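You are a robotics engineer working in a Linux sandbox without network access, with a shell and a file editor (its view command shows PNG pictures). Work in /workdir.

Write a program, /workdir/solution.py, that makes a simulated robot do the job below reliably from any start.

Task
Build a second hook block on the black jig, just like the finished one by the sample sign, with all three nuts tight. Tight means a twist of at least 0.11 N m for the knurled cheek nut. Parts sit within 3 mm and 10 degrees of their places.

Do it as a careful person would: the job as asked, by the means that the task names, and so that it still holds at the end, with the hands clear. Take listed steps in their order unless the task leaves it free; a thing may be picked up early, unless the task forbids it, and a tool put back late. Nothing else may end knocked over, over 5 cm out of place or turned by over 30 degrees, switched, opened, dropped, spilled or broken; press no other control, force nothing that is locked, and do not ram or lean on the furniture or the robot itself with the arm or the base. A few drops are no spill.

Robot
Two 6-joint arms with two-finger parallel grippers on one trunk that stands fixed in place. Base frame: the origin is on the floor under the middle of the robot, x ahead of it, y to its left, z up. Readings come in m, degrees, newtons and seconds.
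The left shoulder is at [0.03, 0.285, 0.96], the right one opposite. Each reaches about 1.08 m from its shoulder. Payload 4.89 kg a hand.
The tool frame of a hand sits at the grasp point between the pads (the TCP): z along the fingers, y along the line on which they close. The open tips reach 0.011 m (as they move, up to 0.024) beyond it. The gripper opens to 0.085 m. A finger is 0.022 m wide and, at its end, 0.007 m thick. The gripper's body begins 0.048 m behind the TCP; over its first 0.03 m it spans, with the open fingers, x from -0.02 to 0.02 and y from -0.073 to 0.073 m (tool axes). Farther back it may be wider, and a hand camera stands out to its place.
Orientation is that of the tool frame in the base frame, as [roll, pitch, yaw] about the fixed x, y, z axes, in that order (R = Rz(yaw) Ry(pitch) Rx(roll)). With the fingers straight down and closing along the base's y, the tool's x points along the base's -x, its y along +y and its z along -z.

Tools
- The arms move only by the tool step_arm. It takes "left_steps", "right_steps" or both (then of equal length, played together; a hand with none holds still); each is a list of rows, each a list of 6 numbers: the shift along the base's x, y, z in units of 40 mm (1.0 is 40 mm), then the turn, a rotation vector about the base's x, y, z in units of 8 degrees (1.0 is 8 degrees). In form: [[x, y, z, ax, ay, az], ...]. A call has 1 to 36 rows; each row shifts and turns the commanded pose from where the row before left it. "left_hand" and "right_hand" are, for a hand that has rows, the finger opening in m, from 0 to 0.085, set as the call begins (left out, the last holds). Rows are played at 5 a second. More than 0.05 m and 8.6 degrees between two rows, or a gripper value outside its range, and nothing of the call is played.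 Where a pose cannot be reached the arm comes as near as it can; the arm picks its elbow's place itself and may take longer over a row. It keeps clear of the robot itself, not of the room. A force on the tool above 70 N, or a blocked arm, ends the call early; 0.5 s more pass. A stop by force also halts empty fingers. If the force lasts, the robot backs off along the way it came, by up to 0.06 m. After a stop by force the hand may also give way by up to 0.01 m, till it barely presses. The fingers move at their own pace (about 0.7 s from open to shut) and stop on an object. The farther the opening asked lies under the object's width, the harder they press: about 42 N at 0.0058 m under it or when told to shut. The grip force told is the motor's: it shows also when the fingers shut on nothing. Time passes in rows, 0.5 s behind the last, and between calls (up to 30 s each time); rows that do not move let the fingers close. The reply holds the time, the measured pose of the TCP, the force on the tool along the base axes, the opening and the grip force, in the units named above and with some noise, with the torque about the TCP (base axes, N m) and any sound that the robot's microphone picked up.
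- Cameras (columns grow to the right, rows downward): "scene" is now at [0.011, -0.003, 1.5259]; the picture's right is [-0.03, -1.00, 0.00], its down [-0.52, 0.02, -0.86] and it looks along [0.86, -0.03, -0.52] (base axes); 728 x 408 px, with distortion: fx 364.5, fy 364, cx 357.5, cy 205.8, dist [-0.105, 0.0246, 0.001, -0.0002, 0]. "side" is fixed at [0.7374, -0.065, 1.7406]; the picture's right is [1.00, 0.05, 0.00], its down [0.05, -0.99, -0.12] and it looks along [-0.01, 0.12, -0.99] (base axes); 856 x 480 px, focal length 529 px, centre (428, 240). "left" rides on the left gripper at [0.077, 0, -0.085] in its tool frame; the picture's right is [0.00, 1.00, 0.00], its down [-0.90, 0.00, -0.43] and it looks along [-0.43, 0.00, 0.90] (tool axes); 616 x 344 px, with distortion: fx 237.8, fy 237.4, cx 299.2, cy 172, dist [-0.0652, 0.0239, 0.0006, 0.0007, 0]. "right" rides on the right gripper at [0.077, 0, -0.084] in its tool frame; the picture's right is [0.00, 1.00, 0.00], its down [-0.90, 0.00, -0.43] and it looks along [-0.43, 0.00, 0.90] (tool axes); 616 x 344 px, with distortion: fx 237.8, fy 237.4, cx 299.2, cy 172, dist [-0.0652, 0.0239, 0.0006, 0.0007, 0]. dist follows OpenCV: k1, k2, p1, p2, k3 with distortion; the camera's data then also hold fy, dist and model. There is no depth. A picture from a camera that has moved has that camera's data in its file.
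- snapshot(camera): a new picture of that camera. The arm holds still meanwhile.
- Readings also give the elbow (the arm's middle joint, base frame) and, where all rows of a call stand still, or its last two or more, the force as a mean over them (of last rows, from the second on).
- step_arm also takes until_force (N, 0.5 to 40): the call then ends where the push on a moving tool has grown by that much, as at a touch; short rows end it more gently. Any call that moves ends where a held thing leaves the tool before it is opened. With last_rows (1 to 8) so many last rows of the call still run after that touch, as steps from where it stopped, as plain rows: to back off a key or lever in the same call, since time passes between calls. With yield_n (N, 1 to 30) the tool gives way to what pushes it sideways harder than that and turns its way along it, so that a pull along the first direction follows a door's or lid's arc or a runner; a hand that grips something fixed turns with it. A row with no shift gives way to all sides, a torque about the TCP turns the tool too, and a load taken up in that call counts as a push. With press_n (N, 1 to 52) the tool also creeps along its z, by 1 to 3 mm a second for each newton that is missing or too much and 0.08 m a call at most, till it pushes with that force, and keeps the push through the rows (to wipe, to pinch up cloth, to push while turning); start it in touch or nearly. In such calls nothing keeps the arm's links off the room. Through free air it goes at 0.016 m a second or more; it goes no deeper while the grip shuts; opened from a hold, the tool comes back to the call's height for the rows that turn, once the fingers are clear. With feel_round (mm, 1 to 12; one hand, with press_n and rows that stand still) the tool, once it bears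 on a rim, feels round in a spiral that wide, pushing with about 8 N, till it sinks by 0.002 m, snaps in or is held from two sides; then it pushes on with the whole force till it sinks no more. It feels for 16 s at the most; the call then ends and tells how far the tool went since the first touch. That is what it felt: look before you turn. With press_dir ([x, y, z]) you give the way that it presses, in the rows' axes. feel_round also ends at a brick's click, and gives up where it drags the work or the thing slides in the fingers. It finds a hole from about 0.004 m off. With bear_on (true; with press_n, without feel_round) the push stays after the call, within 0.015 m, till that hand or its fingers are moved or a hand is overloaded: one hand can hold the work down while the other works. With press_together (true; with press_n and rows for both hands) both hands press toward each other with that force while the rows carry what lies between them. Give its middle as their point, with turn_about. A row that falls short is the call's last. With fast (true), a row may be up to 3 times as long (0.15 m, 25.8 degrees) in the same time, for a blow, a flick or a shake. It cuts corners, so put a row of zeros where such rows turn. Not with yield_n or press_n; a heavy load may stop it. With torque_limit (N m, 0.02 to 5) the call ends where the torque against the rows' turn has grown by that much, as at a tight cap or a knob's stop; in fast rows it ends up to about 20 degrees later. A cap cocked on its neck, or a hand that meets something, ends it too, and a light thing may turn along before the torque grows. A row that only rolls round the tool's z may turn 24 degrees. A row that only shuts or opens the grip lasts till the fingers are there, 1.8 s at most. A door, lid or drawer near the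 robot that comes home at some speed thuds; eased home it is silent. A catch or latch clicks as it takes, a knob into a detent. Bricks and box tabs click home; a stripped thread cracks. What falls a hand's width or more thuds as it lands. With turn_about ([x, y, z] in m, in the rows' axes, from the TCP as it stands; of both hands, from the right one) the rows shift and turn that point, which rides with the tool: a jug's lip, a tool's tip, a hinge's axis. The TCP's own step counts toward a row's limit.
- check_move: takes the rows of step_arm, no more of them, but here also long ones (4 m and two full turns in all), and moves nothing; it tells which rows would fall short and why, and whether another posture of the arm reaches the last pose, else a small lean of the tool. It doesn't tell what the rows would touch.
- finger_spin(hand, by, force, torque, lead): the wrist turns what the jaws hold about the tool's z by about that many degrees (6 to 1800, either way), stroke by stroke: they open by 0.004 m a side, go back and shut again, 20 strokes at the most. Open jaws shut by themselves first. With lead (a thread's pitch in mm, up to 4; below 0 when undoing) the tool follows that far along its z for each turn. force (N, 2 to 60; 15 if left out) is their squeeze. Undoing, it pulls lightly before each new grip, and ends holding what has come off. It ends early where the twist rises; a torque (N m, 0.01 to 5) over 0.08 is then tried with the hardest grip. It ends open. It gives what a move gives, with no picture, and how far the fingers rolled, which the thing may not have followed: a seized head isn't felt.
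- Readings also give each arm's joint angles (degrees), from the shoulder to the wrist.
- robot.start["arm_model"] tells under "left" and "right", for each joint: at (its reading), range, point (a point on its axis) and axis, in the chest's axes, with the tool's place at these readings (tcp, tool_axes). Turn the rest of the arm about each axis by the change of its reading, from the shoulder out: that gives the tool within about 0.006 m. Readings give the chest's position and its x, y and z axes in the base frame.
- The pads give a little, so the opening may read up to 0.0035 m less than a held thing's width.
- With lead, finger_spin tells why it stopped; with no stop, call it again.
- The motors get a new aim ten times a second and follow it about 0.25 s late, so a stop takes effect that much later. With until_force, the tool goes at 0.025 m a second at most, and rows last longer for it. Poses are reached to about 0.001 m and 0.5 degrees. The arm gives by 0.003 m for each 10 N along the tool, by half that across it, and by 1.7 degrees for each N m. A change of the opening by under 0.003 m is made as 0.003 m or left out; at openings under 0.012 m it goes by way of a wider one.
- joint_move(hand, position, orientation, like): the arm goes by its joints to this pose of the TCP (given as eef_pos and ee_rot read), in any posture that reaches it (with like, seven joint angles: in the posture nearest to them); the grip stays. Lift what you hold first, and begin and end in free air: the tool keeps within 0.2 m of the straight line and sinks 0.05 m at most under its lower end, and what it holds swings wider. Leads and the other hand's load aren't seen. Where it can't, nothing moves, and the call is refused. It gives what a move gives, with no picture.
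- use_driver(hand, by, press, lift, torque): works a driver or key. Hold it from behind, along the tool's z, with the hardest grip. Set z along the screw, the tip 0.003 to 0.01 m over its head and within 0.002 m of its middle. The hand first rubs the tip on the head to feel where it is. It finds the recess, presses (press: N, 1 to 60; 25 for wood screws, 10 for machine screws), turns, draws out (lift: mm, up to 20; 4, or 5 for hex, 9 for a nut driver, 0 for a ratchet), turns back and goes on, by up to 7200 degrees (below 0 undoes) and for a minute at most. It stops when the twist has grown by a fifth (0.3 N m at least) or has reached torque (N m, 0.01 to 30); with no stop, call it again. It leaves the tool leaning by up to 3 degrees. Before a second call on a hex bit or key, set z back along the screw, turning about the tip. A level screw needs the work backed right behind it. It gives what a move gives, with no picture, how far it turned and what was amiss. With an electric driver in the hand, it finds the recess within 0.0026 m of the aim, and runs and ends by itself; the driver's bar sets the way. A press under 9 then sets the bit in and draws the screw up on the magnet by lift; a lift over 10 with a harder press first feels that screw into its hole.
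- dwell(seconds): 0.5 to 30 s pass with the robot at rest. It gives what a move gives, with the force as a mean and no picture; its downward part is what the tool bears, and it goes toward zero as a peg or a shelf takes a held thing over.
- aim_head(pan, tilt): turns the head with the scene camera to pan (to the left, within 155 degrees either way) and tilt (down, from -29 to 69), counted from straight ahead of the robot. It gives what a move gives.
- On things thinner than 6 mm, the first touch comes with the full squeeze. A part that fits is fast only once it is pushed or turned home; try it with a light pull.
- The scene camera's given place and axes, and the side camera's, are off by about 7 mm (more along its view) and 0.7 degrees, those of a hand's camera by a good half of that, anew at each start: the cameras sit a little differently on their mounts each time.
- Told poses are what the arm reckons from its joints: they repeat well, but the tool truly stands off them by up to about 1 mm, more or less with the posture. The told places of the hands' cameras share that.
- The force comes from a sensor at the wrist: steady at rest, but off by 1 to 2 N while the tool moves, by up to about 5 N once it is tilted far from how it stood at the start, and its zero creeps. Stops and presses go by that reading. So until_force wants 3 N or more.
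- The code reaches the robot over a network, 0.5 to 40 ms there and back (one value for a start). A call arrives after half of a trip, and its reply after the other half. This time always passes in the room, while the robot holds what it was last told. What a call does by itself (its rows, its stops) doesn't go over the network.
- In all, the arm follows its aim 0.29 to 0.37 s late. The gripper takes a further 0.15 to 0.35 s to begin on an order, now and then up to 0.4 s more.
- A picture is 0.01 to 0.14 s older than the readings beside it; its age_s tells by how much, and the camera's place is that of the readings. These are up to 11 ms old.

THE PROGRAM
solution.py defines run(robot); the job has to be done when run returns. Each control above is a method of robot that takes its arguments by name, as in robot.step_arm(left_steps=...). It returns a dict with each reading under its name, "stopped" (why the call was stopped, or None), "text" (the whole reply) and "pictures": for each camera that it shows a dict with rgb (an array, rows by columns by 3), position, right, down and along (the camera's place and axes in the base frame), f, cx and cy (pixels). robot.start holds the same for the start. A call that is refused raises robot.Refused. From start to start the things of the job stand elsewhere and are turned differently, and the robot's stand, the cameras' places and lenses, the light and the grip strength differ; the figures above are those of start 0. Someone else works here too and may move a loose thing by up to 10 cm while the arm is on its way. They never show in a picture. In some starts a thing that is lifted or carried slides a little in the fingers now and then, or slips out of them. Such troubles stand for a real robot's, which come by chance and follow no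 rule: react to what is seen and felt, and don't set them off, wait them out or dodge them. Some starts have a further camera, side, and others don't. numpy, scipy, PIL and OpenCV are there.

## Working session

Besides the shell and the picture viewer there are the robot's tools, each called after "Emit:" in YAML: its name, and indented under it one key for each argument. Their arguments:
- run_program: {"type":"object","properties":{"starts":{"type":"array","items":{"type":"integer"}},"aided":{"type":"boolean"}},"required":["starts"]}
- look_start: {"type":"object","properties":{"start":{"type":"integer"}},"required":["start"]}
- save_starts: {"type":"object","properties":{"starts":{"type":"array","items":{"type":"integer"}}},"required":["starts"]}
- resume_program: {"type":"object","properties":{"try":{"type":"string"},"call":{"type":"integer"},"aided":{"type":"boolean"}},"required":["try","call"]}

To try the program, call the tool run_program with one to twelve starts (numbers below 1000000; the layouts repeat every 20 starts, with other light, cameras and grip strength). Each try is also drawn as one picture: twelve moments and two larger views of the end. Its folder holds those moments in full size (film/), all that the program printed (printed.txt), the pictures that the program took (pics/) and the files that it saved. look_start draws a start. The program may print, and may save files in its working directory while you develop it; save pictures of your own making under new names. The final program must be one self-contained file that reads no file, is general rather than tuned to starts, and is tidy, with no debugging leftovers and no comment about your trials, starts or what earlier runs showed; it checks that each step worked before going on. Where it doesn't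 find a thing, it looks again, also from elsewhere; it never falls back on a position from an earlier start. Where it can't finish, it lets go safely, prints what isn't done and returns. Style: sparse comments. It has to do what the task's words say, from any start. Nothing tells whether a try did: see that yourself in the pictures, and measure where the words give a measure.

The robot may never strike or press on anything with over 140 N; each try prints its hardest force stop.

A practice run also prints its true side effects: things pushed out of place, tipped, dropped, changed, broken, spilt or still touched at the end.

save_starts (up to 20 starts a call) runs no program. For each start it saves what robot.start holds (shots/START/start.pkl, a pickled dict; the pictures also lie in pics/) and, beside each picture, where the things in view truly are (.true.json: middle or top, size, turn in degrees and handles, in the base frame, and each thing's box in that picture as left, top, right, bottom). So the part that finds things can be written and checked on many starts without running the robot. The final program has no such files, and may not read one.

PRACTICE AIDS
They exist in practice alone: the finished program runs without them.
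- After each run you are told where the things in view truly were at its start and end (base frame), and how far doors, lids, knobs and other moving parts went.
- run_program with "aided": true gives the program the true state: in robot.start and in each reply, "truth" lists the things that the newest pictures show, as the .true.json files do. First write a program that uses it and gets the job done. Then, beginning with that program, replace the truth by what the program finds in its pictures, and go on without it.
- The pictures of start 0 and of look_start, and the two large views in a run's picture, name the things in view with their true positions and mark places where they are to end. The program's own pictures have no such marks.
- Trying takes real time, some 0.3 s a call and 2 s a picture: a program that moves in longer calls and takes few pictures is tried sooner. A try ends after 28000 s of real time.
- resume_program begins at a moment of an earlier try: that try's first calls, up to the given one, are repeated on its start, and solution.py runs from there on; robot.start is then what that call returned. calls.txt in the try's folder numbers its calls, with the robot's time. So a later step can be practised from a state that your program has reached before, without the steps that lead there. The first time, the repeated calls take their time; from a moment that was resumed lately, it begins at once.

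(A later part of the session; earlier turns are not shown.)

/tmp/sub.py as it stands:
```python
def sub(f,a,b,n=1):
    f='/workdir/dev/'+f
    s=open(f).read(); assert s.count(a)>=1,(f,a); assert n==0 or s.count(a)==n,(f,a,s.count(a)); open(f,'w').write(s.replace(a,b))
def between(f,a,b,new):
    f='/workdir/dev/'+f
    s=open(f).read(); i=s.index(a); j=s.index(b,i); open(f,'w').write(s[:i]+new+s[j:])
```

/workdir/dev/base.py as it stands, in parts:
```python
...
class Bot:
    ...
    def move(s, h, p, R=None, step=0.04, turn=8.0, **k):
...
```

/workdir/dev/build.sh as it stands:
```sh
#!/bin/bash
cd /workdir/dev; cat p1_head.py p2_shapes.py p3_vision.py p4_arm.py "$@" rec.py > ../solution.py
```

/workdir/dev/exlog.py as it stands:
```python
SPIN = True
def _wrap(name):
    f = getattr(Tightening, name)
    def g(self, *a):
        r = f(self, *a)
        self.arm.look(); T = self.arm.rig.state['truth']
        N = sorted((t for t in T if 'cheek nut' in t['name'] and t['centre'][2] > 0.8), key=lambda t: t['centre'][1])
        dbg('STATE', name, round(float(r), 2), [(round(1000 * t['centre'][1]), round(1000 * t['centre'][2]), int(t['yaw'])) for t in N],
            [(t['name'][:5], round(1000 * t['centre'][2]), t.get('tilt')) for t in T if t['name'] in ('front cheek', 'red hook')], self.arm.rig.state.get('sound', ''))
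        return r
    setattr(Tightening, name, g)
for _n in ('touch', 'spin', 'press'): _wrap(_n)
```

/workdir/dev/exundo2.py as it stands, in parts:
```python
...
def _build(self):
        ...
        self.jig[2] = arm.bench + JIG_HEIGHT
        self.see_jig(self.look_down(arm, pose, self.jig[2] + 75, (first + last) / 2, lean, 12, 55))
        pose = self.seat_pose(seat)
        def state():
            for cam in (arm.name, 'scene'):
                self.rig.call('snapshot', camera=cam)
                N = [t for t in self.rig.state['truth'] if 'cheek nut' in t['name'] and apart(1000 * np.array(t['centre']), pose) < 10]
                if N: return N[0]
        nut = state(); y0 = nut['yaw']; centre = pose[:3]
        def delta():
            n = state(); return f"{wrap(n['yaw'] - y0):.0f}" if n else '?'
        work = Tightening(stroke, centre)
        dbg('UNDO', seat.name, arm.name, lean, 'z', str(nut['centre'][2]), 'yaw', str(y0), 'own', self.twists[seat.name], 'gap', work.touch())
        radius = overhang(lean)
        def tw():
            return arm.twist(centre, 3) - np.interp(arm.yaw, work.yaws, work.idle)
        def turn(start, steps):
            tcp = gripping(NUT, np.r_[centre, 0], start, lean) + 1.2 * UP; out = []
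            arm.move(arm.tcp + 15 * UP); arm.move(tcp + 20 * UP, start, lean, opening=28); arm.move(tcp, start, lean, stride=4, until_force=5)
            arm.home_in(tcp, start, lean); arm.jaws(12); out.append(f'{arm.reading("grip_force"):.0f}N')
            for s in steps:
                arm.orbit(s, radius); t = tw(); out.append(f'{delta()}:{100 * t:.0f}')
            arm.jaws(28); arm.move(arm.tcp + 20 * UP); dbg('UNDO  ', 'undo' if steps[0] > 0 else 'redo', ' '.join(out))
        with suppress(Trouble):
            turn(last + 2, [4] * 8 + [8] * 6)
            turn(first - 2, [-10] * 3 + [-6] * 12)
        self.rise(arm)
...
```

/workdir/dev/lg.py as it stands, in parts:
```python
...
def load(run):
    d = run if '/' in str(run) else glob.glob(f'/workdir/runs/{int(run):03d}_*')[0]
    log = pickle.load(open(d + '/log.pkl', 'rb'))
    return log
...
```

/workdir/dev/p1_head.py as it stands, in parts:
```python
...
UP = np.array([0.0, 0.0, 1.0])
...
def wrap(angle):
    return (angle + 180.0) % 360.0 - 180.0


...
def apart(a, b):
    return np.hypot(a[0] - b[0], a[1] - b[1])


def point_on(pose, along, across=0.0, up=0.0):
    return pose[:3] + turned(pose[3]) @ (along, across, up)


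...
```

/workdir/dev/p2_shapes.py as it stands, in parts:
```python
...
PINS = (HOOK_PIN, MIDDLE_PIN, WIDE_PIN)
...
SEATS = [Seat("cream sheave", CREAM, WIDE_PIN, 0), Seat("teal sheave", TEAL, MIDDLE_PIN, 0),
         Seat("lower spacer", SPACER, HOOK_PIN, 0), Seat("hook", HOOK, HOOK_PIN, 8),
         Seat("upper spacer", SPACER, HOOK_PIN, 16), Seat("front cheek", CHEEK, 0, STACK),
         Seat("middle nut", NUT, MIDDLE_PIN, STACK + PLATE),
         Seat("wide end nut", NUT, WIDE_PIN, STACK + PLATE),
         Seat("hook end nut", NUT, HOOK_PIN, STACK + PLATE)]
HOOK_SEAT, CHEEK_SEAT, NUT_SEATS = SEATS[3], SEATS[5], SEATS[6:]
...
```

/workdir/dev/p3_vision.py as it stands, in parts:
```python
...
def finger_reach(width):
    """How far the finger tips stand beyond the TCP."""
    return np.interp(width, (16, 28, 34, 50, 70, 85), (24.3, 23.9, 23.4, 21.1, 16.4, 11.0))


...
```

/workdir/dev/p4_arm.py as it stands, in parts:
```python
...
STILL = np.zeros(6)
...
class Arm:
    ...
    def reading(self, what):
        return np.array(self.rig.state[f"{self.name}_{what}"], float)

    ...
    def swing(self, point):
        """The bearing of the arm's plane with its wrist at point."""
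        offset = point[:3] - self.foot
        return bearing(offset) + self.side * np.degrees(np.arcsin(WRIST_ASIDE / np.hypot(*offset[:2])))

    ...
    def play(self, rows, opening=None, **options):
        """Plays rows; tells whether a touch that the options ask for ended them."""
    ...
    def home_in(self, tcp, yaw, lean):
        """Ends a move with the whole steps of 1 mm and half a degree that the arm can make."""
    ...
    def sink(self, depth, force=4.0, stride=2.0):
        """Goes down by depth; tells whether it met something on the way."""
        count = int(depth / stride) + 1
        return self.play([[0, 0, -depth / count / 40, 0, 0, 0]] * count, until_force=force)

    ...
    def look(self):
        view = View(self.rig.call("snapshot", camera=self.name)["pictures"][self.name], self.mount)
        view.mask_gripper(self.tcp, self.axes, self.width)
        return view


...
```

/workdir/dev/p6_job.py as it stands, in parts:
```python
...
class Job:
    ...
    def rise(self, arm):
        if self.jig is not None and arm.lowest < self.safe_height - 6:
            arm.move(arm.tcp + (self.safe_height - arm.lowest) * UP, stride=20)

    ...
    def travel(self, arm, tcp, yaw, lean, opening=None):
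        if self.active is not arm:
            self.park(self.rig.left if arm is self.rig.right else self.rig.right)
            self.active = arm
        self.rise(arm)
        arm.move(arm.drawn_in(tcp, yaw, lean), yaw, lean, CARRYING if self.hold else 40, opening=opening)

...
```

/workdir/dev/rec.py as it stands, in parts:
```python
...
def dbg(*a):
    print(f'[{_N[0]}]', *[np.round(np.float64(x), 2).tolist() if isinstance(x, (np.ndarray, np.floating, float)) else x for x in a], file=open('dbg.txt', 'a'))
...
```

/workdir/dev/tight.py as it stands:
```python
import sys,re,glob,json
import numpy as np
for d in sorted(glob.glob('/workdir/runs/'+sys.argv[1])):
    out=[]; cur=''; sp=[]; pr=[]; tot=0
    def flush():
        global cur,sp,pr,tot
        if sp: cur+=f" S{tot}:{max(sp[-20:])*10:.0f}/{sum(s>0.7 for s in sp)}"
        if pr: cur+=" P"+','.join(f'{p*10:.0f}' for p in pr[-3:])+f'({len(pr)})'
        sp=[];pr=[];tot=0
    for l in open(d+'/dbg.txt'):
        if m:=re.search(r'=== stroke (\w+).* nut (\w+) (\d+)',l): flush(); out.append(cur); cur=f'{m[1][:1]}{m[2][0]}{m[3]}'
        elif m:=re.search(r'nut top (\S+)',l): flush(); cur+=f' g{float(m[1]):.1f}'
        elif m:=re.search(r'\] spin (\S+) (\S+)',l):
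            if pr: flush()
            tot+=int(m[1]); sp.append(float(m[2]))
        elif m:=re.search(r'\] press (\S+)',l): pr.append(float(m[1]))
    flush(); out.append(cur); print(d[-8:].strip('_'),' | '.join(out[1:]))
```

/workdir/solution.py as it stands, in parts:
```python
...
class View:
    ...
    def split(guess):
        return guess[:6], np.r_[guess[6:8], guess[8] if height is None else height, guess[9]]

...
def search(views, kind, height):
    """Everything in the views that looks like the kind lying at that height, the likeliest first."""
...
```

```bash
cd /workdir && cp dev/old/final_a.py solution.py; for d in runs/041*; do echo "== $d"; python - $d <<'E'
import sys,re
first={};last={}
for l in open(sys.argv[1]+'/dbg.txt'):
    if 'UNDO' in l: print(l.split('UNDO',1)[1].rstrip())
    elif 'STATE' in l and not last.get('stop'):
        N=eval(re.search(r'(\[\(.*?\)\]|\[\])',l.split('STATE')[1])[1])
        last['N']=N
        if 'touch' in l:
            for y,z,a in N:
                if z>810: first[len(first)]=(y,a)
    if 'UNDO' in l: last['stop']=1
print('  placed',list(first.values()),'end',last['N'])
E
done
```

```text
== runs/041_start111
 hook end nut left 0 z 0.807 yaw 12.0 own 0.17 gap 0.23
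   undo 25N 1:-1 1:-4 1:-7 2:-8 1:-7 2:-5 2:-7 2:-10 2:-8 2:1 2:-7 2:-5 2:-6 2:-13
   redo 26N 1:7 1:8 1:7 1:8 1:12 1:14 1:5 1:6 1:10 1:13 1:9 1:11 1:14 1:7 1:4
 wide end nut left 0 z 0.808 yaw 142.0 own 0.16 gap 0.49
   undo 22N 1:-10 0:-8 1:-8 1:-13 3:-2 7:-1 11:-0 15:-2 23:-1 31:-1 39:-0 47:-2 55:0 63:-1
   redo 25N 53:1 44:-1 33:0 28:-1 22:-1 15:1 10:-1 4:1 -2:1 -8:0 -14:1 -21:2 -26:2 -32:1 -38:2
 middle nut left 0 z 0.808 yaw 47.0 own 0.17 gap 0.45
   undo 25N 1:-9 1:-6 1:-7 2:-12 6:1 10:0 14:-1 18:-0 26:-0 34:-0 42:0 50:1 58:-1 66:-1
   redo 25N 56:2 46:-1 36:0 30:0 24:1 18:0 12:2 6:1 0:-1 -6:-1 -12:0 -18:-0 -24:1 -30:0 -36:1
  placed [(4, 47), (37, 141), (-34, 137)] end [(-33, 807, 12), (4, 808, 47), (36, 808, 141)]
== runs/041_start204
 hook end nut right 0 z 0.807 yaw 1.0 own 0.23 gap 0.54
   undo 18N 0:-8 1:-4 1:-4 1:-3 1:-8 1:-10 1:-8 1:-7 1:-4 1:-7 2:-4 2:-7 2:-9 2:-5
   redo 18N 1:10 1:7 1:10 1:9 1:7 1:9 0:14 0:9 0:8 0:7 0:10 0:9 0:7 0:12 0:11
 wide end nut left 0 z 0.808 yaw 139.0 own 0.22 gap 0.52
   undo 18N 2:-8 2:-10 2:-8 2:-6 2:-11 5:1 9:0 13:1 21:1 29:-1 37:1 45:-0 53:1 61:-1
   redo 18N 51:2 41:1 31:2 25:1 19:3 13:1 7:2 1:1 -5:1 -11:1 -17:3 -23:1 -29:1 -35:2 -41:4
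 middle nut left 0 z 0.807 yaw 115.0 own 0.22 gap 0.26
   undo 18N 1:-7 1:-6 1:-5 2:-4 2:-4 2:-6 2:-7 3:-4 3:-4 3:-6 4:-7 4:-3 4:-4 4:-4
   redo 18N 2:6 2:5 2:8 2:6 2:4 2:6 1:7 1:6 1:7 1:7 1:9 0:7 0:5 0:7 0:9
  placed [(-66, -111), (-34, -140), (-103, 133)] end [(-103, 807, 1), (-66, 807, 114), (-34, 808, 139)]
== runs/041_start206
 hook end nut right 0 z 0.807 yaw 99.0 own 0.22 gap 0.55
   undo 25N 1:-5 1:-6 1:-6 1:-15 1:-9 2:-7 2:-8 2:-11 2:-14 3:-6 3:-5 3:-12 3:-9 4:-13
   redo 26N 2:8 2:9 2:13 2:13 1:17 1:15 1:8 1:10 1:15 1:11 1:10 1:14 0:16 0:12 0:7
 wide end nut left 0 z 0.808 yaw -134.0 own 0.22 gap 0.23
   undo 22N 3:-0 7:0 11:0 15:0 19:1 23:1 27:-0 31:-0 39:2 47:1 55:2 63:0 71:0 79:-0
   redo 26N 70:1 60:-1 50:2 44:1 38:1 32:-1 25:2 20:1 14:2 7:1 1:-0 -4:3 -10:2 -16:3 -23:3
 middle nut right 0 z 0.808 yaw -29.0 own 0.18 gap 0.81
   undo 26N 4:1 8:-0 12:-1 16:1 20:1 24:2 28:1 32:-1 40:3 48:-0 56:0 64:-3 72:3 80:1
   redo 26N 70:-1 60:2 50:-0 44:1 38:1 32:-1 26:0 20:2 14:0 8:-1 2:-0 -4:2 -10:-1 -16:0 -22:-0
  placed [(-102, 5), (-69, -114), (-140, -127)] end [(-139, 807, 99), (-101, 808, -29), (-69, 808, -134)]
== runs/041_start207
 hook end nut left 0 z 0.807 yaw 118.0 own 0.21 gap -0.36
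   undo 39N 2:-8 2:-10 3:-8 3:-8 4:-8 6:-15 10:-10 14:-12 22:-9 30:-4 38:-4 46:-5 53:-4 61:-5
   redo 39N 52:5 42:8 32:7 26:7 20:8 14:9 9:11 8:11 8:11 5:13 2:16 -2:18 -2:15 -3:12 -3:12
 wide end nut left 0 z 0.808 yaw -81.0 own 0.22 gap 0.56
   undo 39N 4:-13 8:-13 11:-10 16:-9 20:-7 23:-4 28:-3 31:-1 40:-3 48:-1 56:-1 64:-2 71:0 80:-2
   redo 39N 70:1 60:1 50:0 44:1 38:1 32:1 26:3 20:7 14:10 8:13 3:14 0:20 0:24 0:21 0:22
 middle nut left 0 z 0.808 yaw -166.0 own 0.25 gap 0.58
   undo 39N 4:-11 8:-3 12:-9 16:-9 20:-6 24:-4 28:-2 32:-1 40:-1 48:0 56:-1 64:-2 72:-1 80:-2
   redo 39N 70:2 60:1 50:3 44:2 38:2 32:2 26:5 20:8 14:10 8:13 2:12 0:16 0:20 0:27 0:29
  placed [(110, -164), (143, -81), (72, 170)] end [(73, 807, 118), (111, 808, -166), (143, 808, -81)]
== runs/041_start211
 hook end nut left 0 z 0.807 yaw 94.0 own 0.23 gap -0.23
   undo 30N 2:-7 2:-9 3:-9 4:-7 5:-8 5:-4 7:-10 11:-6 18:-4 26:-5 35:-5 43:-5 50:-2 58:-2
   redo 30N 48:5 38:7 28:8 22:8 16:7 14:8 13:8 13:9 10:11 9:9 9:10 8:10 5:12 3:12 2:13
 wide end nut left 0 z 0.808 yaw 141.0 own 0.22 gap 0.67
   undo 30N 4:-9 8:-9 12:-10 16:-6 20:-3 24:-2 28:-0 32:-0 40:1 48:2 56:1 64:1 72:-1 80:0
   redo 29N 70:0 60:0 50:3 44:2 38:4 32:1 26:3 20:6 14:10 8:9 3:14 0:17 0:11 0:15 0:23
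 middle nut left 0 z 0.808 yaw -36.0 own 0.23 gap 0.37
   undo 30N 2:-13 6:-16 10:-15 13:-14 17:-13 21:-14 25:-15 29:-16 37:-15 45:-14 52:-14 60:-15 68:-16 76:-15
   redo 30N 74:17 74:24 74:19 74:10 74:15 74:17 74:15 74:17 74:15 74:19 74:13 74:8 74:19 74:16 74:15
  placed [(4, 47), (37, 141), (-34, 137)] end [(-33, 807, 94), (5, 808, -36), (37, 808, 141)]
== runs/041_start217
 hook end nut left 0 z 0.807 yaw -127.0 own 0.22 gap -0.66
   undo 30N 1:-7 1:-6 2:-5 2:-4 3:-5 4:-8 8:-7 12:-6 20:-4 28:-5 36:-4 43:-3 52:-4 60:-3
   redo 30N 50:5 40:6 30:8 24:7 18:7 18:7 18:6 16:7 11:11 9:8 8:10 7:8 6:10 3:10 3:8
 wide end nut left 0 z 0.808 yaw -154.0 own 0.16 gap 0.38
   undo 29N 2:-6 2:-8 3:-11 7:-10 10:-9 14:-8 18:-6 22:-5 30:-1 38:0 46:-2 54:-0 63:-2 70:-1
   redo 30N 61:2 51:1 41:1 35:1 29:2 23:4 17:7 11:9 5:13 0:16 0:13 0:21 0:21 0:14 0:9
 middle nut left 0 z 0.808 yaw -141.0 own 0.23 gap 0.4
   undo 30N 3:-13 7:-11 11:-10 15:-8 19:-6 23:-5 27:-2 31:0 39:-1 48:-1 55:1 63:-0 72:-1 80:-1
   redo 30N 70:-0 60:-0 50:1 43:1 38:1 31:2 26:2 19:6 14:10 8:13 2:13 -1:12 -1:12 -1:18 -1:16
  placed [(75, -141), (107, -154), (37, -82)] end [(38, 807, -127), (76, 808, -141), (108, 808, -154)]
== runs/041_start236
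 hook end nut right 0 z 0.807 yaw -90.0 own 0.14 gap 0.42
   undo 19N 1:-6 1:-6 1:-2 1:-4 1:-6 2:-7 1:-8 1:-5 2:1 2:-6 2:-1 2:-6 2:-11 2:-3
   redo 18N 1:9 1:5 1:9 0:8 0:6 0:8 0:9 0:8 0:5 0:4 0:9 0:6 0:5 0:9 -1:8
 wide end nut left 0 z 0.808 yaw -146.0 own 0.22 gap 0.67
   undo 19N 1:-12 3:1 7:-2 11:1 15:0 19:-0 23:-1 27:-1 35:-3 43:1 51:2 59:-0 67:-0 75:-2
   redo 21N 65:1 55:0 45:1 39:1 33:2 27:0 21:2 15:1 9:1 3:1 -3:2 -9:2 -15:0 -21:1 -27:1
 middle nut left 0 z 0.808 yaw -35.0 own 0.24 gap 0.65
   undo 19N 1:-0 1:-6 1:-9 1:-7 1:-2 1:-8 1:-5 3:1 11:1 19:-1 27:0 35:-2 44:-1 51:-0
   redo 20N 42:-0 32:1 22:2 16:3 10:1 4:2 -2:0 -8:3 -14:3 -20:2 -26:1 -32:2 -38:1 -44:1 -50:0
  placed [(-67, -35), (-35, -146), (-104, 54)] end [(-103, 807, -90), (-66, 808, -35), (-34, 808, -146)]
== runs/041_start247
 hook end nut left 0 z 0.807 yaw 111.0 own 0.16 gap -0.13
   undo 41N 1:-9 1:-13 2:-17 2:-17 3:-16 3:-14 3:-12 4:-17 8:-20 16:-15 24:-8 32:-8 40:-6 48:-3
   redo 40N 38:6 28:7 18:10 12:13 12:9 12:8 11:13 10:13 10:13 9:13 9:14 6:17 6:14 5:11 5:11
 wide end nut left 0 z 0.808 yaw -82.0 own 0.23 gap 0.89
   undo 41N 4:-12 7:-11 12:-9 16:-6 20:-4 23:-4 28:-2 31:-0 40:-1 47:-0 56:1 63:-0 71:-0 80:1
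   redo 41N 69:2 59:-0 50:0 44:1 38:1 31:1 26:3 20:4 14:9 8:9 2:12 0:18 0:21 0:19 0:20
 middle nut left 0 z 0.808 yaw -165.0 own 0.22 gap 0.57
   undo 41N 3:-14 7:-12 11:-10 16:-7 20:-6 24:-6 28:-3 32:-1 40:-1 47:-1 56:1 64:-1 72:0 80:1
   redo 41N 70:0 60:-2 50:1 44:-1 38:0 32:1 26:1 20:4 14:8 8:11 2:14 0:23 0:19 0:25 0:29
  placed [(110, -164), (143, -81), (73, 170)] end [(73, 807, 111), (111, 808, -165), (143, 808, -82)]
== runs/041_start262
 hook end nut right 0 z 0.807 yaw 141.0 own 0.23 gap -0.16
   undo 36N 1:-3 2:-4 3:0 5:-5 6:-7 7:-4 7:-4 8:-4 16:-4 24:-0 32:-2 40:-1 48:-2 57:0
   redo 36N 47:2 37:1 27:4 21:4 15:7 14:6 14:7 9:7 5:8 2:8 1:9 0:8 -1:8 -1:22 -1:16
 wide end nut left 0 z 0.807 yaw -60.0 own 0.23 gap 0.34
   undo 36N 2:-7 3:-8 4:-8 5:-4 5:-5 5:-3 6:-5 7:-9 7:-7 8:-6 9:-7 10:-7 10:-4 11:-6
   redo 35N 9:10 8:12 8:10 8:8 7:7 7:8 6:10 6:9 5:10 4:12 4:10 4:7 4:7 3:10 2:12
 middle nut left 0 z 0.807 yaw -55.0 own 0.24 gap 0.14
   undo 36N 2:-6 3:-8 6:-8 10:-6 14:-4 18:-4 22:-3 26:-2 34:0 42:-0 50:0 58:-0 66:-0 74:-0
   redo 36N 64:2 54:2 44:1 38:3 32:3 26:5 20:5 14:7 10:9 10:5 10:8 6:13 4:12 3:10 3:9
  placed [(-67, -163), (-34, 73), (-104, 163)] end [(-103, 807, 141), (-66, 807, -56), (-34, 807, -61)]
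```

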